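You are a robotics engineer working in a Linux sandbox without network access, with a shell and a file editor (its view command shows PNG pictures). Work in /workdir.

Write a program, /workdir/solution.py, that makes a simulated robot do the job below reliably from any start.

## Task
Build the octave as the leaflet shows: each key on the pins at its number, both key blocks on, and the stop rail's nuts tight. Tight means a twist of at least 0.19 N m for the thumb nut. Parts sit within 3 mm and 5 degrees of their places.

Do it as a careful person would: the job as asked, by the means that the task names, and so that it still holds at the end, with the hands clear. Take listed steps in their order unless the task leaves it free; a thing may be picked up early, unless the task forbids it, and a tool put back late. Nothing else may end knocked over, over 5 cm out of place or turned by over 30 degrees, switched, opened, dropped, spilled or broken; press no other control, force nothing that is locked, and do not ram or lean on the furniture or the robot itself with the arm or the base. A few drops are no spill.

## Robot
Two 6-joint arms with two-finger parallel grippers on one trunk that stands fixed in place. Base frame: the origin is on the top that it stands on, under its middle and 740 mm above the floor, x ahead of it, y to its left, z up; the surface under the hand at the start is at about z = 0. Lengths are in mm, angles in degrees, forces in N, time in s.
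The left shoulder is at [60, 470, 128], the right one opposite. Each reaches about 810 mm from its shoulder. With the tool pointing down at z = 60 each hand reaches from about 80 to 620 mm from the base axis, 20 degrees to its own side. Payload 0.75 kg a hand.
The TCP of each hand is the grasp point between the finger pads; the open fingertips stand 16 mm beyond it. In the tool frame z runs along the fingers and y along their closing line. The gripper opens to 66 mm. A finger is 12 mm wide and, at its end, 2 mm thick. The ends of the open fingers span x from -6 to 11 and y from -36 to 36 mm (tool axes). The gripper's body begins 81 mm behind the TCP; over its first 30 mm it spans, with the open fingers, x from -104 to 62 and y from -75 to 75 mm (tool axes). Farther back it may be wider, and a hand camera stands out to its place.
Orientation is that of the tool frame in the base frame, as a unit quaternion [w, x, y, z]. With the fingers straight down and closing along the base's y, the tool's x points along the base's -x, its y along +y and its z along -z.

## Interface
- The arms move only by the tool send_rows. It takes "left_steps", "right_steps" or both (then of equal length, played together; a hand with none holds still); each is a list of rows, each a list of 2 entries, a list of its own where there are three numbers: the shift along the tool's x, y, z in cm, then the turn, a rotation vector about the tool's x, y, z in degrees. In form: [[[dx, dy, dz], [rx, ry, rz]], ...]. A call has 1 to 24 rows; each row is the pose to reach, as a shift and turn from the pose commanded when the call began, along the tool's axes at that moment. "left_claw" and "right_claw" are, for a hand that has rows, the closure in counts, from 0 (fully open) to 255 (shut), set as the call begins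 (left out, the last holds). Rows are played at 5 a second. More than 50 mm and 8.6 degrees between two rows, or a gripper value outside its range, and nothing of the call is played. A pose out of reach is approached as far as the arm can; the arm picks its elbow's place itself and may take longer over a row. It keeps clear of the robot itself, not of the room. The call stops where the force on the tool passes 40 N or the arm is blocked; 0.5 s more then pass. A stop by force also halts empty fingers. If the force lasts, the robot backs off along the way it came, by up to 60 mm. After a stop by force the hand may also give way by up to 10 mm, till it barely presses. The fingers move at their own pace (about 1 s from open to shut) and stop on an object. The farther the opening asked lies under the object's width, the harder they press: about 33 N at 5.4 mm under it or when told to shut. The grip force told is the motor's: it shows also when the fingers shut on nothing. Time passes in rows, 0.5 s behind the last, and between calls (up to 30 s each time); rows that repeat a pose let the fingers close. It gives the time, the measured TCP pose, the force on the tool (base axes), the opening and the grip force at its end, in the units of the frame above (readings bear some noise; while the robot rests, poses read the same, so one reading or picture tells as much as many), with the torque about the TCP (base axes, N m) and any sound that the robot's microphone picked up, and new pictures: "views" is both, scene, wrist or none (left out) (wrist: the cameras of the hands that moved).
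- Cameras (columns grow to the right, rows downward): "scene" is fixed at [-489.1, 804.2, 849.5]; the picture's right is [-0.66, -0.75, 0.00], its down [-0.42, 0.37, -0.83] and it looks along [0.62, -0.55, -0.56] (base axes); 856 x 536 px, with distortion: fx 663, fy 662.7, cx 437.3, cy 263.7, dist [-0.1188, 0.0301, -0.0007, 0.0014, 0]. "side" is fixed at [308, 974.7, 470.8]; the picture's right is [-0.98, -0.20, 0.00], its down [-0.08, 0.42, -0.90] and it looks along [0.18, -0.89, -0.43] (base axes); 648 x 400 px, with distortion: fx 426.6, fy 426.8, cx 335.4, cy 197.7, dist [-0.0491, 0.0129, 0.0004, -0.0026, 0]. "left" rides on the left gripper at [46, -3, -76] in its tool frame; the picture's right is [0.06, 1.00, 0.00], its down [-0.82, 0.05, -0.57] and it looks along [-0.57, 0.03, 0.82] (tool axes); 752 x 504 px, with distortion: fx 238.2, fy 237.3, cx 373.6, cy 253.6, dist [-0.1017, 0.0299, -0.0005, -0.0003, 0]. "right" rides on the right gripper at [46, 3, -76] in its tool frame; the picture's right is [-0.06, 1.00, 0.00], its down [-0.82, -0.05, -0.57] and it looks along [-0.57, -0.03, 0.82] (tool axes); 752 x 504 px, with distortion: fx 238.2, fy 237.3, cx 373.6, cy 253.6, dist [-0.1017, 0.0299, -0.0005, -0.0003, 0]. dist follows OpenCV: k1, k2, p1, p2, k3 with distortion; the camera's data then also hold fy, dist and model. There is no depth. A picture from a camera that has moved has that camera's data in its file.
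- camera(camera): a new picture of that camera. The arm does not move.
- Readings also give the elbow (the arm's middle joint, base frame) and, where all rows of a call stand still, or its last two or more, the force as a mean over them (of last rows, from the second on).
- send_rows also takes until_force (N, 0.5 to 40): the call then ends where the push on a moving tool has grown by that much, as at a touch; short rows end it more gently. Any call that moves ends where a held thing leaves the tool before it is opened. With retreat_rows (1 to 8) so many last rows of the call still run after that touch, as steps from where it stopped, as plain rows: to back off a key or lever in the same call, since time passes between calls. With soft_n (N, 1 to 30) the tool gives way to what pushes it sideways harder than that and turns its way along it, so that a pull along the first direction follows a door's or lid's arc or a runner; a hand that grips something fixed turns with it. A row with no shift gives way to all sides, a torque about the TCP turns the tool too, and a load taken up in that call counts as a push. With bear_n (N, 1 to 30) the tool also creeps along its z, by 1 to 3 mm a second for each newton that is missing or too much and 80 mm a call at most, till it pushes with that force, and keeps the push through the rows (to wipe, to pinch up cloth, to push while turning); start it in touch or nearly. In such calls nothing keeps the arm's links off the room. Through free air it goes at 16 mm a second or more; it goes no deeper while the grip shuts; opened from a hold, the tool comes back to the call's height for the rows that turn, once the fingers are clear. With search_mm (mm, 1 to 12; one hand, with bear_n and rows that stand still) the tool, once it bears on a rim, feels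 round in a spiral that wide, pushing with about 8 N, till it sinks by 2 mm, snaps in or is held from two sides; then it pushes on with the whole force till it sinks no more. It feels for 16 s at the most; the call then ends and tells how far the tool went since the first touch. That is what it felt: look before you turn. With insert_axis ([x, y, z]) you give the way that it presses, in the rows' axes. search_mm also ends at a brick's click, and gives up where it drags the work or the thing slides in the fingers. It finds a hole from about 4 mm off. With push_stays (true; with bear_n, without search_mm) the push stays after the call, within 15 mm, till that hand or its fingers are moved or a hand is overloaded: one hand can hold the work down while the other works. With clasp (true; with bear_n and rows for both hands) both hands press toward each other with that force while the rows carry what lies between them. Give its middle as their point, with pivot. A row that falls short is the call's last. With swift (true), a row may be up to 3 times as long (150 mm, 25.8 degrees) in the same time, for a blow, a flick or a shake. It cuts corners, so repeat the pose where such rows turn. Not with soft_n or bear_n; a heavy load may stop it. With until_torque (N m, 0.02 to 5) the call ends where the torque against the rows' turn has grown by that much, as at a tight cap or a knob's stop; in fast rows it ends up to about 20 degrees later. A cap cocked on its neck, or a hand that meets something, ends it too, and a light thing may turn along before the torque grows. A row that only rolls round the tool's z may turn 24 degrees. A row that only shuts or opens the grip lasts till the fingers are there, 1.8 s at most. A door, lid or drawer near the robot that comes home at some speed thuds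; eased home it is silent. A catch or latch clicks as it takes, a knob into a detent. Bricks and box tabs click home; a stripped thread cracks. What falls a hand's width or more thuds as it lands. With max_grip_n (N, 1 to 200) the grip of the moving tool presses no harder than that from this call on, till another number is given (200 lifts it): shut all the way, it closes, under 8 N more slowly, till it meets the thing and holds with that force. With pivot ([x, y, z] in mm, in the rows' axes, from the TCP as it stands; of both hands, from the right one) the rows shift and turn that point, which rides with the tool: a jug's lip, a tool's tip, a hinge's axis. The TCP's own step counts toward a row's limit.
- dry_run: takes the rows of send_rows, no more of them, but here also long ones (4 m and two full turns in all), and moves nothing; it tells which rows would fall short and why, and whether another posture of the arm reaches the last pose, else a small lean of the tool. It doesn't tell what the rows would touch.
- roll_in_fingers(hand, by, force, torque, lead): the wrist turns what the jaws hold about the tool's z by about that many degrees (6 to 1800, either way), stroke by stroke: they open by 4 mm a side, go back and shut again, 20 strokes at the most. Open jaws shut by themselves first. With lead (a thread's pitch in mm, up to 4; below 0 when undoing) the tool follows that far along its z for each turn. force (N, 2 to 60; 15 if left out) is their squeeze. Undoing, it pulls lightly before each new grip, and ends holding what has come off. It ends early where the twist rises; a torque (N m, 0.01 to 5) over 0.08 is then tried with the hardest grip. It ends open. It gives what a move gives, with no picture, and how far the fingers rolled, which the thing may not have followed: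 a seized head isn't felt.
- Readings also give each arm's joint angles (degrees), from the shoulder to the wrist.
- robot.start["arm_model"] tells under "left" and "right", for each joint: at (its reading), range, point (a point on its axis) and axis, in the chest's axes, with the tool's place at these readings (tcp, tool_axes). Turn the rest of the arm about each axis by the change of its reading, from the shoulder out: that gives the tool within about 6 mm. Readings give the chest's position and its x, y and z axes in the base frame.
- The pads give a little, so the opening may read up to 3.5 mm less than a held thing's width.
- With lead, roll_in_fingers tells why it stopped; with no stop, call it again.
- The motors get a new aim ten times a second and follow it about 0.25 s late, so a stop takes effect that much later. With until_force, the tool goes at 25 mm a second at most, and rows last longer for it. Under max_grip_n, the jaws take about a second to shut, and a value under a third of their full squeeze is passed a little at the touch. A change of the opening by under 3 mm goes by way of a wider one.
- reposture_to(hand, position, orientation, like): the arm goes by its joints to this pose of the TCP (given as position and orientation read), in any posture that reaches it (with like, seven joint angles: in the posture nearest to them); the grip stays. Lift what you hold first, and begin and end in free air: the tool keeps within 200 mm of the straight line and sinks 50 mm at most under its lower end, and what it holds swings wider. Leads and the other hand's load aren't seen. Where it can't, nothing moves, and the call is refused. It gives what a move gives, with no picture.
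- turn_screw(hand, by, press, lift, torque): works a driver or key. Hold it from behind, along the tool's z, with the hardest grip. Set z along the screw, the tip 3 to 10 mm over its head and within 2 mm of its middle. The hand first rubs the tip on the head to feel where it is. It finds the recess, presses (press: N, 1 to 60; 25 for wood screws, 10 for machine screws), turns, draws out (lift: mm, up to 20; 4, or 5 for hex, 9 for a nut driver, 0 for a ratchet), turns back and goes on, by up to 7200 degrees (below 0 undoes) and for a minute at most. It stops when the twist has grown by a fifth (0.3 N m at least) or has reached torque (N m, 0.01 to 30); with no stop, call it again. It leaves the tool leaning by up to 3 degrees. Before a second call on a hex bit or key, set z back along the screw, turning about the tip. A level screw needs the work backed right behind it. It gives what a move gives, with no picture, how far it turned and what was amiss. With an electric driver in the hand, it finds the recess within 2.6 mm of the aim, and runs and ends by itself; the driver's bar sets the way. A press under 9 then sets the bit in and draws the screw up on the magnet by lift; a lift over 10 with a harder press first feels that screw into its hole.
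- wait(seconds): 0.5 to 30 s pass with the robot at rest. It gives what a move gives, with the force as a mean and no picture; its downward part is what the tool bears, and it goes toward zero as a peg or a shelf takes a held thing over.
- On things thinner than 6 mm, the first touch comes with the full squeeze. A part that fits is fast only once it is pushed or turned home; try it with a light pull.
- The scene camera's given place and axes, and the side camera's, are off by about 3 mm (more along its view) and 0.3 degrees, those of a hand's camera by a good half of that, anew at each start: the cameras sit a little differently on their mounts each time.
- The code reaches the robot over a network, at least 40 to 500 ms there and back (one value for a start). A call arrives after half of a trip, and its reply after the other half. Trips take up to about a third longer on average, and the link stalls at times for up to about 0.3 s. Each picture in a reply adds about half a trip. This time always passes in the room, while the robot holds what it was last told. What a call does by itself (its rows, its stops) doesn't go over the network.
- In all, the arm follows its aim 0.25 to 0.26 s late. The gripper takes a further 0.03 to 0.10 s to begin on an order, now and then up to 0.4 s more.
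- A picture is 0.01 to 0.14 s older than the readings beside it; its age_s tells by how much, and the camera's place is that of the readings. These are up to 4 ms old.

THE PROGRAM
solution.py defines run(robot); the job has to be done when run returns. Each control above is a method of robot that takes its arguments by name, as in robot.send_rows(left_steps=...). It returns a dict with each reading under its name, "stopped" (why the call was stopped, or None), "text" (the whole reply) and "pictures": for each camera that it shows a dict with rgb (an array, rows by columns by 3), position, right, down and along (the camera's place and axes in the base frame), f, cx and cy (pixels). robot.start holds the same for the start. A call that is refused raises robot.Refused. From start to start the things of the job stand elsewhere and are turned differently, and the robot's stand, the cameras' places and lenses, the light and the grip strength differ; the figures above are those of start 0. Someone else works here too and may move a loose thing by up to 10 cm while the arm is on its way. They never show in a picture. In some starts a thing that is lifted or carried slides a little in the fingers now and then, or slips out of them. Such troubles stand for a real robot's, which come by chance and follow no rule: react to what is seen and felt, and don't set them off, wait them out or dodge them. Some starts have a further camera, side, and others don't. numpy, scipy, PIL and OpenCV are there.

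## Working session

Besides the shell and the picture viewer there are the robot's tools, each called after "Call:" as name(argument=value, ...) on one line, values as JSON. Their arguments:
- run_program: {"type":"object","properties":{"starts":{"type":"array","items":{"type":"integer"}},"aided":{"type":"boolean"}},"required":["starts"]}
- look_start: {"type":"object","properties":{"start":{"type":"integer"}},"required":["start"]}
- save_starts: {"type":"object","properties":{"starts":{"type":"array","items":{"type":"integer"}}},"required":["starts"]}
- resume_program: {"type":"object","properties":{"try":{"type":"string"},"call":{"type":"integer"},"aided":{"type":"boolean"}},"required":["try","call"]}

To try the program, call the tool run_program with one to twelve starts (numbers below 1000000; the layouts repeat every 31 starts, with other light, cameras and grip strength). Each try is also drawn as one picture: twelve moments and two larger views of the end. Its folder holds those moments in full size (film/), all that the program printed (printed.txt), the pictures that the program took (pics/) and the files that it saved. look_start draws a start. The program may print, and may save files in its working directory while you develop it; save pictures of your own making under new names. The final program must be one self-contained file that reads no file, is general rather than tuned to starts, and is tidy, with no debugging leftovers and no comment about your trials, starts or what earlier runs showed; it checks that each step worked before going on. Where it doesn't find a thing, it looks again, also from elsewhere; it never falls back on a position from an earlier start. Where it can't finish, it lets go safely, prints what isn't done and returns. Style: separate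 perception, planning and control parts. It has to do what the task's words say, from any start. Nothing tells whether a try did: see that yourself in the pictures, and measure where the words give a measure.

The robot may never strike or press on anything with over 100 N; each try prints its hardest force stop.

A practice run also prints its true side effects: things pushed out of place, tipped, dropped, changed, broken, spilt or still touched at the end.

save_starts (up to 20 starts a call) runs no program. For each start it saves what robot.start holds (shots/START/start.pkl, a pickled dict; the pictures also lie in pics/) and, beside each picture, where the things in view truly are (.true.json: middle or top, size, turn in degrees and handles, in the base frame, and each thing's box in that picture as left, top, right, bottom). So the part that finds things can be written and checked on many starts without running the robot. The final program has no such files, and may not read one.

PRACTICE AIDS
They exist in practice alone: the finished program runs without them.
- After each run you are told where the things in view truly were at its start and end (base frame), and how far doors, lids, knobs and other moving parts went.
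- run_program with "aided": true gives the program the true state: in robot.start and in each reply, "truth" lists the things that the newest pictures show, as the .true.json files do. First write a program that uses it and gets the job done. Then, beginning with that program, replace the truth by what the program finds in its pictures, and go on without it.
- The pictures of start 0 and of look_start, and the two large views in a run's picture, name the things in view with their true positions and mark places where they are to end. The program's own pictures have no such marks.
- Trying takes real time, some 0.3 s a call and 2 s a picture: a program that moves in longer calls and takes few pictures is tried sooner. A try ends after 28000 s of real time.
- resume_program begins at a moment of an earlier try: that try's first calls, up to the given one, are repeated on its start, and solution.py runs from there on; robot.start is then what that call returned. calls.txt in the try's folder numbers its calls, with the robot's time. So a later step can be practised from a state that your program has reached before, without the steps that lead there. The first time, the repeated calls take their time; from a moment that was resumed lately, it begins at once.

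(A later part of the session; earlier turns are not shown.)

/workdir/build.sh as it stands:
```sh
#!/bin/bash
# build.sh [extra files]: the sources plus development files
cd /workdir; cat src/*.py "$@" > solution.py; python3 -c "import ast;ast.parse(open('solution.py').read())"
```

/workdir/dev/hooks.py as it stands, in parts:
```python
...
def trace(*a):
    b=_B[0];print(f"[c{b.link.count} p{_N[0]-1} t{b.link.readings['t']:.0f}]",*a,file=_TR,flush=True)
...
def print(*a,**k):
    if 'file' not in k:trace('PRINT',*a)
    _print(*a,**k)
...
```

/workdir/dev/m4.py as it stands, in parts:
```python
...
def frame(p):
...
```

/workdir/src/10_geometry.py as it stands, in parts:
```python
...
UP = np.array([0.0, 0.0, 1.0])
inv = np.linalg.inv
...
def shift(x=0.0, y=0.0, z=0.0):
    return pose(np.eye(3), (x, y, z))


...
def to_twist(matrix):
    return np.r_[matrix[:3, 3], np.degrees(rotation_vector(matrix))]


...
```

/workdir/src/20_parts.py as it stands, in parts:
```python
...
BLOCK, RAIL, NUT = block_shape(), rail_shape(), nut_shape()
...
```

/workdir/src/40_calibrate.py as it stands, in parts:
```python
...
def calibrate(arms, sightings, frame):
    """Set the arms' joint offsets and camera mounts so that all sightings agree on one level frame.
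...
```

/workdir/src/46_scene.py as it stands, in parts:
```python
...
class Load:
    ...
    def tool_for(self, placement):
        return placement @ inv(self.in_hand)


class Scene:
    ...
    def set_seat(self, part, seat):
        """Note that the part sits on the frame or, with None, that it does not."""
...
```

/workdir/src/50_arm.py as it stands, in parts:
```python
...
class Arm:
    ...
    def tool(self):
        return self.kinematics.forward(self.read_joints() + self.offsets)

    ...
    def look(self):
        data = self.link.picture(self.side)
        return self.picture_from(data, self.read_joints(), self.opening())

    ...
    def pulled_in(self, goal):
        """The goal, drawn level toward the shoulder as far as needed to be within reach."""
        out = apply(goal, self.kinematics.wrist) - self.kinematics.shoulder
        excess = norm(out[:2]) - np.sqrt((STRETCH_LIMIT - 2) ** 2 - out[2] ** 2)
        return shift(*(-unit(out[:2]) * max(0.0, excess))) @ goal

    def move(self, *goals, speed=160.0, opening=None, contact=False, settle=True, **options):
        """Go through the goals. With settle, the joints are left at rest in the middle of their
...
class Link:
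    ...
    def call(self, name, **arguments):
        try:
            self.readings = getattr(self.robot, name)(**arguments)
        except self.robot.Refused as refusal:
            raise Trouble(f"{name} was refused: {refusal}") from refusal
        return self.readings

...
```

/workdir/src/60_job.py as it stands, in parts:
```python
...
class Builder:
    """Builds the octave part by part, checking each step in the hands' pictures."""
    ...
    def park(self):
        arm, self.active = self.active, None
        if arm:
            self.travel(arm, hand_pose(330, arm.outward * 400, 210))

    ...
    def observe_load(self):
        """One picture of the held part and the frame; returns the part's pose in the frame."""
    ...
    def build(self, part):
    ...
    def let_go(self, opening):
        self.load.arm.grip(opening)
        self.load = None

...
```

```bash
cd /workdir && cat src/60_job.py dev/hooks.py dev/core.py dev/show.py dev/p1.py
```

```text
# ----------------------------------------------------------------------------
# Control: the job
# ----------------------------------------------------------------------------

ATTEMPTS = 6


class Builder:
    """Builds the octave part by part, checking each step in the hands' pictures."""

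    def __init__(self, robot):
        self.link = Link(robot)
        self.arms = [Arm(self.link, side) for side in ("left", "right")]
        self.scene = Scene([arm.kinematics.shoulder for arm in self.arms])
        self.active = None
        self.load = None

    def run(self):
        self.calibrate()
        self.survey()
        for part in self.scene.parts:
            self.build(part)
        self.park()

    # -- getting about

    def use(self, arm):
        """Make room for this arm."""
        if self.active not in (None, arm):
            self.park()
        self.active = arm

    def park(self):
        arm, self.active = self.active, None
        if arm:
            self.travel(arm, hand_pose(330, arm.outward * 400, 210))

    def travel(self, arm, goal, **options):
        arm.move(*plan_way(self.scene, arm, goal, self.load), speed=160.0 if self.load else 220.0, **options)

    # -- looking

    def calibrate(self):
        scene = self.scene
        data = self.link.robot.start["pictures"]["scene"]
        places = grid_around(370, 0, np.arange(-15, 16, 3.0), 150, 6)
        scene.frame = best_places(FRAME, [Picture(data, camera_pose(data))], places, 2, 1)[0]
        sightings = []
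        for arm in self.arms:
            self.use(arm)
            for i in range(len(calibration_views(arm, scene.frame))):
                self.travel(arm, calibration_views(arm, scene.frame)[i], opening=FULL_OPENING)
                picture = arm.look()
                fit = fit_shape(FRAME, [picture], scene.frame, FREE, (12, 8, 5, 3, 2, 1.5))
                if not fit.good(60, 0.75):
                    yaws = yaw_of(scene.frame) + np.arange(-15, 16, 3.0)
                    fit = search_frame(FRAME, picture, scene.frame[:2, 3], 90, yaws, FREE)
                if fit.good(60, 0.7):
                    sightings.append(Sighting(arm, picture, fit))
                    scene.frame, _ = calibrate(self.arms, sightings, scene.frame)
            self.search_side(arm)

    def search_side(self, arm):
        """Look over the arm's side of the table till its parts are found."""
        for view in viewpoints(arm):
            if any(part.side == arm.side for part in self.scene.missing()):
                self.travel(arm, view, opening=FULL_OPENING)
                self.scene.discover(arm.look())

    def survey(self):
        pass

    def locate(self, part):
        """Look round, nearest first, till the part is found."""
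        on_left = part.side == "left" if part.last_seen is None else part.last_seen[1, 3] > self.scene.frame[1, 3]
        for arm in self.arms if on_left else self.arms[::-1]:
            for view in viewpoints(arm, part.last_seen):
                if part.pose is not None:
                    return
                self.use(arm)
                self.travel(arm, view, opening=FULL_OPENING)
                picture = arm.look()
                self.scene.discover(picture)
        if part.pose is None:
            raise Trouble(f"{part.name} was not found")

    def observe_load(self):
        """One picture of the held part and the frame; returns the part's pose in the frame."""
        load, scene = self.load, self.scene
        picture = load.arm.look()
        if load.arm.opening() < load.part.width - 5 or not scene.track_load(load, picture):
            raise Trouble(f"{load.part.name} is not in the hand")
        held = picture.tool @ load.in_hand
        if not scene.find_frame(picture, load.part.shape.body(held)):
            raise Trouble("the frame is not in sight")
        return inv(scene.frame) @ held

    # -- the steps

    def build(self, part):
        for _ in range(ATTEMPTS):
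            try:
                self.locate(part)
                plan = plan_move(self.scene, self.arms, part)
                if plan is None:
                    raise Trouble(f"{part.name} is out of reach")
                self.use(plan.arm)
                self.pick(plan.arm, part, plan.grip)
                if plan.seat is None:
                    self.set_down(plan.spot)
                    continue
                self.seat(plan.seat)
                self.check_seat(plan.arm, part, plan.seat)
                return
            except Trouble as trouble:
                print(f"{part.name}: {trouble}")
                self.recover(part)
        raise Trouble(f"{part.name} could not be put on")

    def recover(self, part):
        raise Trouble("no recovery")

    def pick(self, arm, part, grip):
        scene = self.scene
        opening = part.width + PICK_CLEARANCE
        self.travel(arm, shift(z=PICK_HOVER) @ part.pose @ grip, opening=opening)
        for _ in range(3):
            before = part.pose
            if not scene.track(part, arm.look()):
                part.pose = None
                raise Trouble("it is not where it was seen")
            if norm(apply(part.pose, grip[:3, 3]) - apply(before, grip[:3, 3])) < 4:
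                break
            arm.move(shift(z=PICK_HOVER) @ part.pose @ grip)
        arm.move(part.pose @ grip, speed=60)
        if abs(arm.grip(0) - part.width) > 4.5:
            raise Trouble("the fingers did not close on it")
        self.load = Load(arm, part, inv(grip))
        lifted, part.pose = shift(z=PICK_HOVER) @ part.pose @ grip, None
        arm.move(lifted, speed=80)
        if not scene.track_load(self.load, arm.look()):
            raise Trouble("it is not in the hand")

    def set_down(self, spot):
        load = self.load
        arm, part = load.arm, load.part
        self.travel(arm, load.tool_for(shift(z=20) @ spot))
        self.scene.track_load(load, arm.look())
        arm.move(load.tool_for(shift(z=0.5) @ spot), speed=40, contact=True)
        self.let_go(part.width + PICK_CLEARANCE)
        part.seen_at(spot)
        arm.move(shift(z=PICK_HOVER) @ arm.tool(), speed=80)

    def let_go(self, opening):
        self.load.arm.grip(opening)
        self.load = None

    def align(self, seat, height):
        """Bring the held part right over its seat, at this height."""
        load = self.load
        target = over_seat(load.part, seat, height)
        for attempt in range(10):
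            load.arm.move(load.tool_for(self.scene.frame @ target), speed=50)
            error = to_twist(inv(target) @ self.observe_load())
            if (np.abs(error[[0, 1, 5]]) < load.part.play * (1 + 0.1 * attempt)).all() and norm(error[3:5]) < 0.8:
                return
        raise Trouble("it could not be aligned with its pins")

    def lower(self, seat, height):
        """Lower the held part to this height over its seat; returns whether it got there."""
        load = self.load
        target = over_seat(load.part, seat, height)
        load.arm.move(load.tool_for(self.scene.frame @ target), speed=30, contact=True)
        error = to_twist(inv(target) @ self.observe_load())
        return error[2] < 3.0 and norm(error[3:5]) < 1.5

    def seat(self, seat):
        load, scene = self.load, self.scene
        arm, part = load.arm, load.part
        clear = max(part.entry + 12, 72 - seat[2, 3])
        self.travel(arm, arm.pulled_in(load.tool_for(scene.frame @ shift(z=clear) @ seat)))
        self.observe_load()
        if part.shape is BLOCK:
            self.align(seat, 44)
        for _ in range(4):
            self.align(seat, part.entry + 3.5)
            if part.shape is NUT:
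                return self.screw(seat)
            if self.lower(seat, part.entry - 8) and self.lower(seat, release_height(scene, part, seat, inv(load.in_hand))):
                self.let_go(part.width + RELEASE_CLEARANCE)
                return
        raise Trouble("it does not go onto its pins")

    def check_seat(self, arm, part, seat):
        scene = self.scene
        arm.move(shift(z=20) @ arm.tool(), arm.pulled_in(shift(z=50) @ arm.tool()), speed=120)
        picture = arm.look()
        scene.find_frame(picture, part.shape.body(scene.frame @ seat))
        guesses = [scene.frame @ shift(z=height) @ seat for height in (0, 4, 8, 12)]
        fit = best_fit(part.shape, [picture], guesses, (1, 1, 4, 1, 2, 1), blockers=scene.things())
        error = to_twist(inv(scene.frame @ seat) @ fit.pose)
        self.report(part, fit, error)
        if not fit.good(25, 0.6) or norm(error[:3]) > 3.5 or norm(error[3:]) > 1.5:
            raise Trouble("it does not sit right")
        scene.set_seat(part, seat)

    def report(self, *what):
        pass

    def screw(self, seat):
        raise Trouble("no screwing yet")


def run(robot):
    try:
        Builder(robot).run()
    except Trouble as trouble:
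        print(f"Not finished: {trouble}")


# ---- development hooks ----
import pickle as _pk, time as _time, traceback as _tb
np.set_printoptions(suppress=True,precision=2,linewidth=200)
_LOG=[];_N=[0];_T0=_time.time();_B=[None];_TR=open('trace.txt','w')
def _dump():_pk.dump(_LOG,open('log.pkl','wb'))
def note(kind,**kw):_LOG.append(dict(kind=kind,**kw))
def trace(*a):
    b=_B[0];print(f"[c{b.link.count} p{_N[0]-1} t{b.link.readings['t']:.0f}]",*a,file=_TR,flush=True)
def _state():
    b=_B[0];s=b.scene
    return dict(frame=s.frame,parts=[(p.pose,p.last_seen,p.seat) for p in s.parts],walls=(s.right_wall,s.back_wall),load=b.load and (b.load.arm.side,s.parts.index(b.load.part),b.load.in_hand),
      arms=[(a.offsets,a.mount,a.given_mount,a.aim,a.friction.values.copy(),a.friction.doubt.copy()) for a in b.arms],active=b.active and b.active.side,call=b.link.count)
_pf=Arm.picture_from
def _picture_from(self,data,joints,opening):
    p=_pf(self,data,joints,opening)
    if '_id' not in data:
        data['_id']=_N[0];_N[0]+=1;fn=f"im{data['_id']:03d}_{self.side}.png";cv2.imwrite(fn,np.ascontiguousarray(data['rgb'][:,:,::-1]))
        note('pic',file=fn,id=data['_id'],side=self.side,data={k:v for k,v in data.items() if k not in('rgb','truth')},joints=joints,opening=opening,camera=p.camera,tool=p.tool,t=self.link.readings['t'],call=self.link.count,state=_state(),truth=self.link.truth)
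    p.id=data['_id'];return p
Arm.picture_from=_picture_from
_call=Link.call;Link.count=0;Link.truth=None
def _c(self,name,**a):
    r=_call(self,name,**a);self.count+=1;note('call',name=name,args=a,n=self.count,reply={k:v for k,v in r.items() if k not in('pictures','truth')})
    extra=[k for k in r if not k.startswith(('left_','right_','chest','t','stopped','pictures')) and 'allow a turn' not in k]
    if r['stopped'] or extra:trace('REPLY',name,r['stopped'],{k:r[k] for k in extra})
    return r
Link.call=_c
def _p(self,c):
    self.count+=1;r=self.robot.camera(camera=c);self.truth=r.get('truth');return r['pictures'][c]
Link.picture=_p
_learn=Friction.learn
def _l(self,g,d,s):
    note('lag',who=id(self),g=g,d=d,s=s,lead=self.lead(g,d));_learn(self,g,d,s)
Friction.learn=_l
_init=Builder.__init__
def _i(self,robot):_B[0]=self;_init(self,robot)
Builder.__init__=_i
def _wrap(cls,name,before=None,after=None):
    f=getattr(cls,name) if cls else globals()[name]
    def g(*a,**k):
        if before:before(*a,**k)
        r=f(*a,**k)
        if after:after(r,*a,**k)
        return r
    setattr(cls,name,g) if cls else globals().__setitem__(name,g)
_LAST={}
_wrap(None,'best_fit',after=lambda r,*a,**k:_LAST.__setitem__('best',r))
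_wrap(None,'fit_shape',after=lambda r,*a,**k:_LAST.__setitem__('fit',r))
_fs=lambda f:f"{f.seen}/{f.share:.2f}"
_xy=lambda T:None if T is None else to_twist(T)[[0,1,2]].round(1).tolist()+[round(yaw_of(T),1)]
def _gd(g):
    tip=apply(g,(2.5,0,16));return f"x{tip[0]:.0f} z{tip[2]:.1f} cam{yaw_of(g):.0f} zdir{g[:3,2]}"
def _ck(b,part):
    trace('=====',part.name,_xy(part.pose));note('checkpoint',part=part.name,state=_state());_dump()
_wrap(Builder,'build',before=_ck)
_wrap(None,'plan_move',after=lambda r,*a:trace('plan',r and (r.arm.side,round(float(r.cost),1),_gd(r.grip),_xy(r.spot))))
_wrap(Scene,'track',after=lambda r,s,part,p:trace('track',r,_fs(_LAST['best']),_xy(_LAST['best'].pose)))
_wrap(Scene,'track_load',before=lambda s,l,p:_LAST.__setitem__('ih',l.in_hand),after=lambda r,s,l,p:trace('  load',r,_fs(_LAST['best']),'slid',to_twist(inv(_LAST['ih'])@l.in_hand),l.arm.opening()))
_wrap(Scene,'find_frame',before=lambda s,*a:_LAST.__setitem__('fr',s.frame),after=lambda r,s,*a:_LAST.__setitem__('ff',f"frame {r} {_fs(_LAST['fit'])} moved {to_twist(inv(_LAST['fr'])@s.frame)[[0,1,5]]}"))
def _ol(r,b):
    e=min((to_twist(inv(s)@r) for s in b.load.part.seats),key=lambda e:abs(e[5]));trace('  rel',e,_LAST['ff'],'F',b.load.arm.reading('ft_force'))
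_wrap(Builder,'observe_load',after=_ol)
_wrap(Builder,'lower',after=lambda r,b,s,h:trace('lowered',h,r))
_wrap(Scene,'discover',before=lambda s,p:_LAST.__setitem__('miss',s.missing()),after=lambda r,s,p:trace('found',[(q.name,_xy(q.pose)) for q in _LAST['miss'] if q.pose is not None],round(s.right_wall),round(s.back_wall)))
_wrap(None,'calibrate',after=lambda r,arms,*a:trace('calib',_xy(r[0]),r[1][-6:],[x.offsets for x in arms]))
Builder.report=lambda b,part,fit,e:trace('SEAT',part.name,_fs(fit),e,_LAST['ff'])
_print=print
def print(*a,**k):
    if 'file' not in k:trace('PRINT',*a)
    _print(*a,**k)
_run=run
def run(robot):
    try:_run(robot)
    except Exception:trace(_tb.format_exc());raise
    finally:trace('end, real',round(_time.time()-_T0));_dump()
import glob,pickle,os
for _f in sorted(glob.glob('/workdir/src/*.py')):exec(compile(open(_f).read(),_f,'exec'))
np.set_printoptions(suppress=True,precision=2,linewidth=200)
class FakeRobot:
    def __init__(s,n):s.start=pickle.load(open(f'/workdir/shots/{n}/start.pkl','rb'))
def loadrun(run):
    run=glob.glob(f'/workdir/runs/{run}*')[0] if not os.path.isdir(run) else run
    L=pickle.load(open(run+'/log.pkl','rb'))
    class P(dict):
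        def __missing__(s,i):
            d=[e for e in L if e['kind']=='pic' and e['id']==i][0];data=dict(d['data'],rgb=cv2.imread(f"{run}/{d['file']}")[:,:,::-1].copy())
            p=Picture(data,d['camera'],finger_shape(round(d["opening"])).body(d['tool']));p.tool=d['tool'];p.source=(data,d['joints'],d['opening']);p.meta=d;p.id=i;s[i]=p;return p
    return L,P()
def overlay(pic,fits=(),s=2,box=None,gamma=1):
    im=cv2.resize((255*(pic.rgb/255)**gamma).astype(np.uint8),None,fx=s,fy=s,interpolation=cv2.INTER_CUBIC)
    for f in fits:
        if isinstance(f,tuple):ms,T=[Matches(f[0],f[1],pic,1.5,*f[2:])],f[1]
        else:ms,T=[m for m in f.matches if m.picture.rgb is pic.rgb or np.array_equal(m.picture.rgb,pic.rgb)],f.pose
        for m in ms:
            for a,h in zip(pic.pixels(apply(T,m.points)),m.hits(T)):cv2.circle(im,(int(((a[0]+.5)*s-.5)*16),int(((a[1]+.5)*s-.5)*16)),16,(255,0,255) if h else (0,255,255),-1,cv2.LINE_AA,4)
    if box:im=im[int(box[1]*s):int(box[3]*s),int(box[0]*s):int(box[2]*s)]
    im=np.ascontiguousarray(im);cv2.putText(im,str(getattr(pic,'id','')),(3,im.shape[0]-5),0,.5,(255,255,0),1);return im
def plane(pic,T,O,A,B,a0,a1,b0,b1,sc,grid=10,gamma=1):
    a=np.arange(a0,a1,1/sc);b=np.arange(b1,b0,-1/sc);AA,BB=np.meshgrid(a,b)
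    im=(255*(np.clip(pic.sample(pic.pixels(apply(T,np.array(O,float)+AA[...,None]*np.array(A,float)+BB[...,None]*np.array(B,float)))),0,255)/255)**gamma).astype(np.uint8)
    if grid:
      for x in range(int(np.ceil(a0)),int(a1)):
        if x%grid==0:j=int(round((x-a0)*sc));im[::4,j]=(0,255,255);cv2.putText(im,str(x),(j+2,12),0,.4,(255,0,255),1)
      for y in range(int(b0)+1,int(b1)+1):
        if y%grid==0:j=int(round((b1-y)*sc));im[j,::4]=(0,255,255);cv2.putText(im,str(y),(2,j-2),0,.4,(255,0,255),1)
    return im
def sheet(rows,fn='/workdir/v/a.png'):
    R=[]
    for r in rows:
        h=max(i.shape[0] for i in r);R.append(np.hstack([np.pad(i,((0,h-i.shape[0]+3),(0,3),(0,0))) for i in r]))
    w=max(i.shape[1] for i in R);cv2.imwrite(fn,np.vstack([np.pad(i,((0,0),(0,w-i.shape[1]),(0,0))) for i in R])[:,:,::-1])
import sys
from core import *
run=sys.argv[1];ids=[int(a) for a in sys.argv[2].split(',')];s=float(sys.argv[3]) if len(sys.argv)>3 else 1;n=int(sys.argv[4]) if len(sys.argv)>4 else 2
box=[int(a) for a in sys.argv[5].split(',')] if len(sys.argv)>5 else None
g=float(sys.argv[6]) if len(sys.argv)>6 else 1
L,P=loadrun(run);ims=[overlay(P[i],(),s,box,g) for i in ids];sheet([ims[i:i+n] for i in range(0,len(ims),n)])
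from core import *
import json,time
def scene_from_truth(s):
    R=FakeRobot(s);l=Link(R);arms=[Arm(l,x) for x in('left','right')];S=Scene([a.kinematics.shoulder for a in arms])
    T={}
    for f in glob.glob(f'/workdir/shots/{s}/pics/*.true.json'):
        for t in json.load(open(f))['things']:T[(t['name'],*t['centre'])]=t
    T=list(T.values());f=[t for t in T if 'frame' in t['name']][0];S.frame=flat(*f['centre'][:2],f['yaw']+90)
    rng=np.random.default_rng(s);pool={(k,sd):list(rng.permutation([n for n in kind if (n<=6)==sd])) for k,kind in(('natural',NATURALS),('sharp',SHARPS)) for sd in(True,False)}
    for t in T:
        c=t['centre'];left=c[1]>S.frame[1,3]
        if 'loose' in t['name']:
            k=t['name'].split()[1];n=pool[k,bool(left)].pop();S.parts[n-1].seen_at(flat(*c[:2],t['yaw']+90)@shift(11 if k=='natural' else -14.7))
        elif 'block' in t['name']:S.parts[12 if left else 13].seen_at(flat(*c[:2],t['yaw']+90))
        elif 'rail' in t['name']:S.parts[14].seen_at(flat(*c[:2],t['yaw']))
    near=S.frame[1,3]>-15;S.right_wall=-595 if near else -645;S.back_wall=745 if s==12 else 795
    S.parts[15].seen_at(flat(430,-500+40*near,0));S.parts[16].seen_at(flat(640,-480+40*near,0))
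    return S,arms
if __name__=='__main__':
  import sys
  for s in map(int,sys.argv[1:]):
    S,arms=scene_from_truth(s);out=[];t0=time.time()
    for p in S.parts:
        if p.pose is None:out.append('?');continue
        for k in range(2):
            t1=time.time();pl=plan_move(S,arms,p)
            if pl is None:out.append(p.name+' NONE');break
            g=pl.grip;tip=apply(g,(2.5,0,16));d=f"{p.name[-8:]}:{pl.arm.side[0]} c{pl.cost:.1f} x{tip[0]:.0f} y{yaw_of(g):.0f} l{np.degrees(np.arcsin(g[0,2])):.0f}"+(f" t{np.degrees(np.arcsin(g[1,2])):.0f}" if p.shape is RAIL else '')
            d+=f" h{release_height(S,p,pl.seat,g):.0f}" if pl.seat is not None else f" ->{pl.spot[:2,3]}"
            if time.time()-t1>2:d+=f' ({time.time()-t1:.0f}s)'
            if pl.cost>3.5 or pl.seat is None or len(sys.argv)<4:out.append(d)
            if pl.seat is None:p.seen_at(pl.spot)
            else:S.set_seat(p,pl.seat);break
    print(s,f'{time.time()-t0:.0f}s',' | '.join(out),flush=True)
```

```bash
cd /workdir && ./build.sh dev/hooks.py && (cd dev && timeout 560 python3 p1.py 0 1 2 3 4 5 6 7 8 9 10 11 12 13 14 15 > /tmp/p1a.txt 2>&1 & cd dev && timeout 560 python3 p1.py 16 17 18 19 20 21 22 23 24 25 26 27 28 29 30 > /tmp/p1b.txt 2>&1; wait); cut -c1-420 /tmp/p1a.txt /tmp/p1b.txt
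```

```text
0 6s key 5:l c4.0 x44 y-0 l30 h9 | key 6:l c6.2 x15 y-0 l34 h13 | humb nut:r c1.8 x2 y-30 l9 ->[210. 120.] (2s)
1 8s key 6:l c4.5 x-45 y-0 l8 h12 | ey block:r c6.5 x12 y180 l-20 h5 | humb nut:r c4.0 x-2 y180 l20 ->[210. 150.] (3s)
2 6s humb nut:r c35.1 x2 y-30 l26 ->[210. 180.]
3 9s humb nut:r c10.1 x2 y-30 l17 ->[210. 150.] (5s)
4 6s key 5:l c5.6 x15 y-0 l21 h14 | key 6:l c5.1 x-45 y-0 l15 h12 | humb nut:r c2.4 x-0 y-90 l-0 ->[240. 120.] (2s)
5 11s key 5:l c3.7 x44 y-0 l26 h9 | key 6:l c4.0 x44 y-0 l30 h9 | humb nut:r c6.5 x-2 y180 l20 ->[210. 150.] (6s)
6 8s key 5:l c6.1 x-3 y-0 l21 h14 | key 6:l c3.7 x44 y-0 l26 h9 | humb nut:r c2.9 x2 y-30 l9 ->[210. 120.] (3s)
7 8s key 5:l c4.0 x44 y-0 l30 h9 | key 6:l c5.1 x-45 y-0 l15 h12 | humb nut:r c2.4 x2 y-30 l9 ->[210. 120.] (3s)
8 7s key 6:l c4.5 x-45 y-0 l8 h12 | humb nut:r c8.8 x-2 y180 l20 ->[210. 150.] (3s)
9 7s key 5:l c3.7 x44 y-0 l26 h9 | key 6:l c5.1 x-45 y-0 l15 h12 | humb nut:r c2.9 x2 y-30 l9 ->[210. 120.] (2s)
10 8s key 6:l c3.7 x44 y-0 l26 h9 | humb nut:r c6.8 x-2 y180 l20 ->[210. 150.] (4s)
11 7s key 5:l c3.8 x44 y-0 l26 h9 | key 6:l c4.5 x-45 y-0 l8 h12 | humb nut:r c2.8 x-2 y180 l20 ->[210. 150.] (3s)
12 5s ey block:r c4.9 x0 y180 l0 h3 | humb nut:r c81.8 x2 y-30 l26 ->[210. 180.] (2s)
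13 6s key 5:l c4.5 x44 y-0 l30 h9 | key 6:l c5.1 x-45 y-0 l15 h12 | humb nut:r c1.8 x2 y-30 l9 ->[210. 120.] (3s)
14 5s humb nut:r c39.8 x2 y-30 l26 ->[210. 180.]
15 5s key 5:l c3.7 x44 y-0 l26 h9 | key 6:l c4.0 x44 y-0 l30 h9 | humb nut:r c2.2 x2 y-30 l9 ->[210. 120.]
16 6s key 5:l c5.7 x15 y-0 l34 h13 | key 6:l c5.6 x15 y-0 l34 h13 | top rail:l c4.5 x-25 y-0 l-30 t0 h1 | humb nut:r c2.6 x2 y-30 l9 ->[210. 120.] (2s)
17 7s key 6:l c4.5 x-45 y-0 l8 h12 | top rail:l c7.0 x0 y180 l0 t15 ->[270. 210.] | humb nut:r c3.6 x2 y-30 l9 ->[240. 120.] (3s)
18 5s humb nut:r c30.1 x2 y-30 l26 ->[210. 180.]
19 7s key 5:l c4.6 x44 y-0 l21 h9 | key 6:l c4.2 x44 y-0 l26 h9 | top rail:l c7.0 x0 y180 l0 t15 ->[270. 210.] | humb nut:r c14.3 x2 y-30 l17 ->[240. 150.] (3s)
20 7s humb nut:r c32.5 x2 y-30 l26 ->[210. 180.] (2s)
21 7s key 5:l c3.8 x44 y-0 l26 h9 | key 6:l c5.1 x-45 y-0 l15 h12 | humb nut:r c2.7 x-2 y180 l20 ->[210. 150.] (3s)
22 8s key 5:l c4.0 x44 y-0 l30 h9 | key 6:l c5.7 x-3 y-0 l30 h13 | humb nut:r c2.6 x2 y-30 l9 ->[210. 120.] (3s)
23 6s humb nut:r c13.1 x2 y-30 l17 ->[210. 150.] (3s)
24 6s humb nut:r c46.9 x2 y-30 l26 ->[210. 180.]
25 6s key 5:l c3.7 x44 y-0 l26 h9 | key 6:l c4.0 x44 y-0 l30 h9 | humb nut:r c2.7 x-0 y-90 l-0 ->[240. 120.]
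26 8s key 5:l c3.7 x44 y-0 l26 h9 | key 6:l c4.9 x44 y-0 l30 h9 | humb nut:r c3.0 x-2 y180 l20 ->[210. 150.] (3s)
27 4s humb nut:r c85.5 x2 y-30 l26 ->[270. 180.]
28 8s key 5:l c3.7 x44 y-0 l26 h9 | key 6:l c4.0 x44 y-0 l30 h9 | humb nut:r c2.8 x-2 y180 l20 ->[210. 150.] (3s)
29 7s key 5:l c4.5 x44 y-0 l26 h9 | key 6:l c4.5 x-45 y-0 l8 h12 | humb nut:r c2.9 x2 y-30 l9 ->[210. 120.] (3s)
30 7s key 5:l c5.9 x-3 y-0 l30 h13 | key 6:l c5.6 x15 y-0 l34 h13 | humb nut:r c2.2 x2 y-30 l9 ->[210. 120.] (2s)
```

```bash
cd /workdir && cat > dev/skip.py <<'EOF'


# ---- experiment: no keys ----
def _run2(self):
    self.calibrate()
    for part in self.scene.parts[12:]:
        try:self.build(part)
        except Trouble as t:
            print('GAVE UP',t)
            a=self.active
            if self.load:self.let_go(self.load.part.width+8)
            a.move(a.pulled_in(shift(z=60)@a.tool()),contact=True)
            part.pose=None
            self.scene.set_seat(part,part.seats[0]) if part.shape is not NUT else None
    self.park()
Builder.run=_run2
def _truth(b,word):
    return [(t['name'],t['centre'],t.get('yaw')) for t in b.link.truth or [] if word in t['name']]
def _screw(self,seat):
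    load,scene=self.load,self.scene;arm,part=load.arm,load.part
    for h in (part.entry-1,part.entry-4):
        arm.move(load.tool_for(scene.frame@shift(z=h)@seat),speed=15,contact=True)
        self.observe_load();trace('nut at',h,_truth(self,'nut'))
    self.load=None
    for i in range(5):
        z0=arm.tool()
        r=self.link.call('roll_in_fingers',hand=arm.side,by=1800 if i else 360,lead=0.8,torque=0.3)
        trace('ROLL',r['text'][:900],to_twist(inv(z0)@arm.tool()));arm.aim=None
        arm.look();trace(_truth(self,'nut'))
        if r['stopped'] or 'tight' in r['text']:break
Builder.screw=_screw
EOF
./build.sh dev/hooks.py dev/skip.py
```

```text
(no output)
```

Call:
run_program(starts=[0,7,16,25], aided=true)

```text
start 0: the program ran to its end; ended at 658 s after 203 calls; force stops 1, the hardest at 40 N; side effects: octave nut is still touched; picture: runs/008_start0/film.png
truly, at the start (base frame, mm): octave frame middle [377.0, -60.0, 41.0], turned -90.0 degrees; loose natural key middle [324.0, 114.0, 19.0], turned -89.0 degrees; loose sharp key middle [398.0, 168.0, 19.0], turned -91.0 degrees; loose natural key middle [356.0, 214.0, 19.0], turned -91.0 degrees; loose sharp key middle [422.0, 260.0, 19.0], turned -92.0 degrees; loose natural key middle [391.0, 298.0, 19.0], turned -90.0 degrees; loose natural key middle [548.0, 361.0, 19.0], turned -94.0 degrees; loose sharp key middle [414.0, -213.0, 19.0], turned -90.0 degrees; loose natural key middle [384.0, -249.0, 19.0], turned -90.0 degrees; loose sharp key middle [434.0, -290.0, 19.0], turned -88.0 degrees; loose natural key middle [312.0, -337.0, 19.0], turned -91.0 degrees; loose sharp key middle [440.0, -386.0, 19.0], turned -86.0 degrees; loose natural key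 middle [387.0, -430.0, 19.0], turned -90.0 degrees; key block middle [322.0, 465.0, 24.0], turned 9.0 degrees; key block middle [227.0, -525.0, 24.0], turned 36.0 degrees; key stop rail middle [568.0, 479.0, 6.0], turned -20.0 degrees
truly, at the end (base frame, mm): octave frame middle [367.0, -25.0, 66.0], turned -89.0 degrees; loose natural key middle [324.0, 114.0, 19.0], turned -89.0 degrees; loose sharp key middle [398.0, 168.0, 19.0], turned -91.0 degrees; loose natural key middle [356.0, 214.0, 19.0], turned -91.0 degrees; loose sharp key middle [422.0, 260.0, 19.0], turned -92.0 degrees; loose natural key middle [391.0, 298.0, 19.0], turned -90.0 degrees; loose natural key middle [548.0, 361.0, 19.0], turned -94.0 degrees; loose sharp key middle [422.0, -200.0, 6.0], turned 60.0 degrees; loose natural key middle [384.0, -249.0, 19.0], turned -90.0 degrees; loose sharp key middle [434.0, -290.0, 19.0], turned -88.0 degrees; loose natural key middle [312.0, -337.0, 19.0], turned -91.0 degrees; loose sharp key middle [440.0, -386.0, 19.0], turned -86.0 degrees; loose natural key middle [387.0, -430.0, 19.0], turned -90.0 degrees; key block middle [264.0, -128.0, 46.0], turned -89.0 degrees; key block middle [227.0, -525.0, 24.0], turned 36.0 degrees; key stop rail middle [568.0, 479.0, 6.0], turned -20.0 degrees
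left key block: left key block is out of reach
GAVE UP no recovery
stop rail: it is not where it was seen
GAVE UP no recovery
right thumb nut: it does not sit right
GAVE UP no recovery
left thumb nut: it does not sit right
GAVE UP no recovery
Not finished: the left hand was stopped: stopped in row 7 (left hand): the force on the tool passed its limit at 40 N (the readings are from after the stop); the commanded pose is now the measured one

start 7: the program ran to its end; ended at 448 s after 197 calls; force stops 0; side effects: key block is still touched; octave nut is still touched; picture: runs/008_start7/film.png
truly, at the start (base frame, mm): octave frame middle [403.0, -46.0, 41.0], turned -93.0 degrees; loose natural key middle [437.0, 135.0, 19.0], turned -90.0 degrees; loose sharp key middle [417.0, 174.0, 19.0], turned -90.0 degrees; loose natural key middle [385.0, 217.0, 19.0], turned -90.0 degrees; loose sharp key middle [414.0, 260.0, 19.0], turned -90.0 degrees; loose natural key middle [426.0, 296.0, 19.0], turned -91.0 degrees; loose natural key middle [383.0, 374.0, 19.0], turned 91.0 degrees; loose sharp key middle [371.0, -211.0, 19.0], turned -92.0 degrees; loose natural key middle [391.0, -253.0, 19.0], turned -89.0 degrees; loose sharp key middle [412.0, -299.0, 19.0], turned -90.0 degrees; loose natural key middle [390.0, -340.0, 19.0], turned -90.0 degrees; loose sharp key middle [410.0, -385.0, 19.0], turned -90.0 degrees; loose natural key middle [387.0, -428.0, 19.0], turned -92.0 degrees; key block middle [305.0, 445.0, 24.0], turned -90.0 degrees; key block middle [277.0, -538.0, 24.0], turned -136.0 degrees; key stop rail middle [590.0, 469.0, 6.0], turned -158.0 degrees
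truly, at the end (base frame, mm): octave frame middle [403.0, -46.0, 41.0], turned -93.0 degrees; loose natural key middle [437.0, 135.0, 19.0], turned -90.0 degrees; loose sharp key middle [417.0, 174.0, 19.0], turned -90.0 degrees; loose natural key middle [385.0, 217.0, 19.0], turned -90.0 degrees; loose sharp key middle [414.0, 260.0, 19.0], turned -90.0 degrees; loose natural key middle [426.0, 296.0, 19.0], turned -91.0 degrees; loose natural key middle [383.0, 374.0, 19.0], turned 91.0 degrees; loose sharp key middle [371.0, -211.0, 19.0], turned -92.0 degrees; loose natural key middle [391.0, -253.0, 19.0], turned -89.0 degrees; loose sharp key middle [412.0, -299.0, 19.0], turned -90.0 degrees; loose natural key middle [390.0, -340.0, 19.0], turned -90.0 degrees; loose sharp key middle [410.0, -385.0, 19.0], turned -90.0 degrees; loose natural key middle [387.0, -428.0, 19.0], turned -92.0 degrees; key block middle [305.0, 62.0, 42.0], turned -93.0 degrees; key block middle [295.0, -146.0, 43.0], turned -93.0 degrees; key stop rail middle [385.0, -46.0, 64.0], turned 87.0 degrees
stop rail: it does not sit right
GAVE UP no recovery
right thumb nut: the right hand cannot reach [ 375. -139.  127.]
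GAVE UP no recovery
Not finished: the right hand cannot reach [ 375. -139.  137.]

start 16: the program ran to its end; ended at 302 s after 87 calls; force stops 0; side effects: octave nut is still touched; picture: runs/008_start16/film.png
truly, at the start (base frame, mm): octave frame middle [391.0, -54.0, 41.0], turned -89.0 degrees; loose natural key middle [383.0, 123.0, 19.0], turned -88.0 degrees; loose sharp key middle [409.0, 167.0, 19.0], turned -91.0 degrees; loose natural key middle [391.0, 216.0, 19.0], turned -91.0 degrees; loose sharp key middle [420.0, 256.0, 19.0], turned -91.0 degrees; loose natural key middle [367.0, 301.0, 19.0], turned -88.0 degrees; loose natural key middle [358.0, 361.0, 19.0], turned -93.0 degrees; loose sharp key middle [414.0, -213.0, 19.0], turned -90.0 degrees; loose natural key middle [407.0, -255.0, 19.0], turned -89.0 degrees; loose sharp key middle [418.0, -296.0, 19.0], turned -89.0 degrees; loose natural key middle [390.0, -340.0, 19.0], turned -90.0 degrees; loose sharp key middle [394.0, -379.0, 19.0], turned -92.0 degrees; loose natural key middle [371.0, -426.0, 19.0], turned -92.0 degrees; key block middle [461.0, 435.0, 24.0], turned -77.0 degrees; key block middle [256.0, -535.0, 24.0], turned 124.0 degrees; key stop rail middle [677.0, 382.0, 6.0], turned -129.0 degrees
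truly, at the end (base frame, mm): octave frame middle [392.0, -53.0, 41.0], turned -88.0 degrees; loose natural key middle [383.0, 123.0, 19.0], turned -88.0 degrees; loose sharp key middle [409.0, 167.0, 19.0], turned -91.0 degrees; loose natural key middle [391.0, 216.0, 19.0], turned -91.0 degrees; loose sharp key middle [420.0, 256.0, 19.0], turned -91.0 degrees; loose natural key middle [367.0, 301.0, 19.0], turned -88.0 degrees; loose natural key middle [358.0, 361.0, 19.0], turned -93.0 degrees; loose sharp key middle [414.0, -213.0, 19.0], turned -90.0 degrees; loose natural key middle [407.0, -255.0, 19.0], turned -89.0 degrees; loose sharp key middle [418.0, -296.0, 19.0], turned -89.0 degrees; loose natural key middle [390.0, -340.0, 19.0], turned -90.0 degrees; loose sharp key middle [394.0, -379.0, 19.0], turned -92.0 degrees; loose natural key middle [371.0, -426.0, 19.0], turned -92.0 degrees; key block middle [461.0, 435.0, 24.0], turned -77.0 degrees; key block middle [256.0, -535.0, 24.0], turned 124.0 degrees; key stop rail middle [677.0, 382.0, 6.0], turned -129.0 degrees
left key block: it is not where it was seen
GAVE UP no recovery
right key block: right key block is out of reach
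GAVE UP no recovery
stop rail: it is not where it was seen
GAVE UP no recovery
right thumb nut: the right hand cannot reach [ 377. -157.  117.]
GAVE UP no recovery
Not finished: the right hand cannot reach [ 377. -157.  126.]

start 25: the program crashed; ended at 438 s after 150 calls; force stops 0; side effects: none; picture: runs/008_start25/film.png
truly, at the start (base frame, mm): octave frame middle [379.0, -43.0, 41.0], turned -85.0 degrees; loose natural key middle [358.0, 132.0, 19.0], turned -92.0 degrees; loose sharp key middle [417.0, 174.0, 19.0], turned -90.0 degrees; loose natural key middle [363.0, 209.0, 19.0], turned -90.0 degrees; loose sharp key middle [468.0, 257.0, 19.0], turned -96.0 degrees; loose natural key middle [400.0, 311.0, 19.0], turned -90.0 degrees; loose natural key middle [420.0, 362.0, 19.0], turned -88.0 degrees; loose sharp key middle [397.0, -210.0, 19.0], turned -88.0 degrees; loose natural key middle [374.0, -258.0, 19.0], turned -88.0 degrees; loose sharp key middle [428.0, -301.0, 19.0], turned -90.0 degrees; loose natural key middle [326.0, -339.0, 19.0], turned -91.0 degrees; loose sharp key middle [387.0, -383.0, 19.0], turned -91.0 degrees; loose natural key middle [387.0, -430.0, 19.0], turned -90.0 degrees; key block middle [256.0, 470.0, 24.0], turned -22.0 degrees; key block middle [291.0, -528.0, 24.0], turned 36.0 degrees; key stop rail middle [550.0, 454.0, 6.0], turned 12.0 degrees
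truly, at the end (base frame, mm): octave frame middle [379.0, -71.0, 41.0], turned -86.0 degrees; loose natural key middle [358.0, 132.0, 19.0], turned -92.0 degrees; loose sharp key middle [417.0, 174.0, 19.0], turned -90.0 degrees; loose natural key middle [363.0, 209.0, 19.0], turned -90.0 degrees; loose sharp key middle [468.0, 257.0, 19.0], turned -96.0 degrees; loose natural key middle [400.0, 311.0, 19.0], turned -90.0 degrees; loose natural key middle [420.0, 362.0, 19.0], turned -88.0 degrees; loose sharp key middle [397.0, -210.0, 19.0], turned -88.0 degrees; loose natural key middle [374.0, -258.0, 19.0], turned -88.0 degrees; loose sharp key middle [428.0, -301.0, 19.0], turned -90.0 degrees; loose natural key middle [326.0, -339.0, 19.0], turned -91.0 degrees; loose sharp key middle [387.0, -383.0, 19.0], turned -91.0 degrees; loose natural key middle [387.0, -430.0, 19.0], turned -90.0 degrees; key block middle [269.0, 27.0, 42.0], turned -87.0 degrees; key block middle [286.0, -161.0, 49.0], turned 101.0 degrees; key stop rail middle [550.0, 454.0, 6.0], turned 12.0 degrees
 the measured one

During handling of the above exception, another exception occurred:

Traceback (most recent call last):
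  File "solution.py", line 1894, in _run2
    try:self.build(part)
        ~~~~~~~~~~^^^^^^
  File "solution.py", line 1854, in g
    r=f(*a,**k)
  File "solution.py", line 1709, in build
    self.recover(part)
    ~~~~~~~~~~~~^^^^^^
  File "solution.py", line 1713, in recover
    raise Trouble("no recovery")
<run_path>.Trouble: no recovery

During handling of the above exception, another exception occurred:

Traceback (most recent call last):
ValueError: not enough values to unpack (expected 2, got 0)

During handling of the above exception, another exception occurred:

Traceback (most recent call last):
  File "solution.py", line 1885, in run
    try:_run(robot)
        ~~~~^^^^^^^
  File "solution.py", line 1808, in run
    Builder(robot).run()
    ~~~~~~~~~~~~~~~~~~^^
  File "solution.py", line 1898, in _run2
    if self.load:self.let_go(self.load.part.width+8)
                 ~~~~~~~~~~~^^^^^^^^^^^^^^^^^^^^^^^^
  File "solution.py", line 1747, in let_go
    self.load.arm.grip(opening)
    ~~~~~~~~~~~~~~~~~~^^^^^^^^^
  File "solution.py", line 1567, in grip
    self.play([self.aim] * 4, opening, **options)
    ~~~~~~~~~^^^^^^^^^^^^^^^^^^^^^^^^^^^^^^^^^^^^
  File "solution.py", line 1536, in play
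    aims = self._within_row_limits(aims)
  File "solution.py", line 1552, in _within_row_limits
    step = to_twist(inv(last) @ aim)
                    ~~~^^^^^^
numpy.linalg.LinAlgError: 0-dimensional array given. Array must be at least two-dimensional
```

```bash
cd /workdir; ls runs
```

```text
003_start0
004_start0
005_start0
006_start12
006_start2
007_start2
008_start0
008_start16
008_start25
008_start7
```

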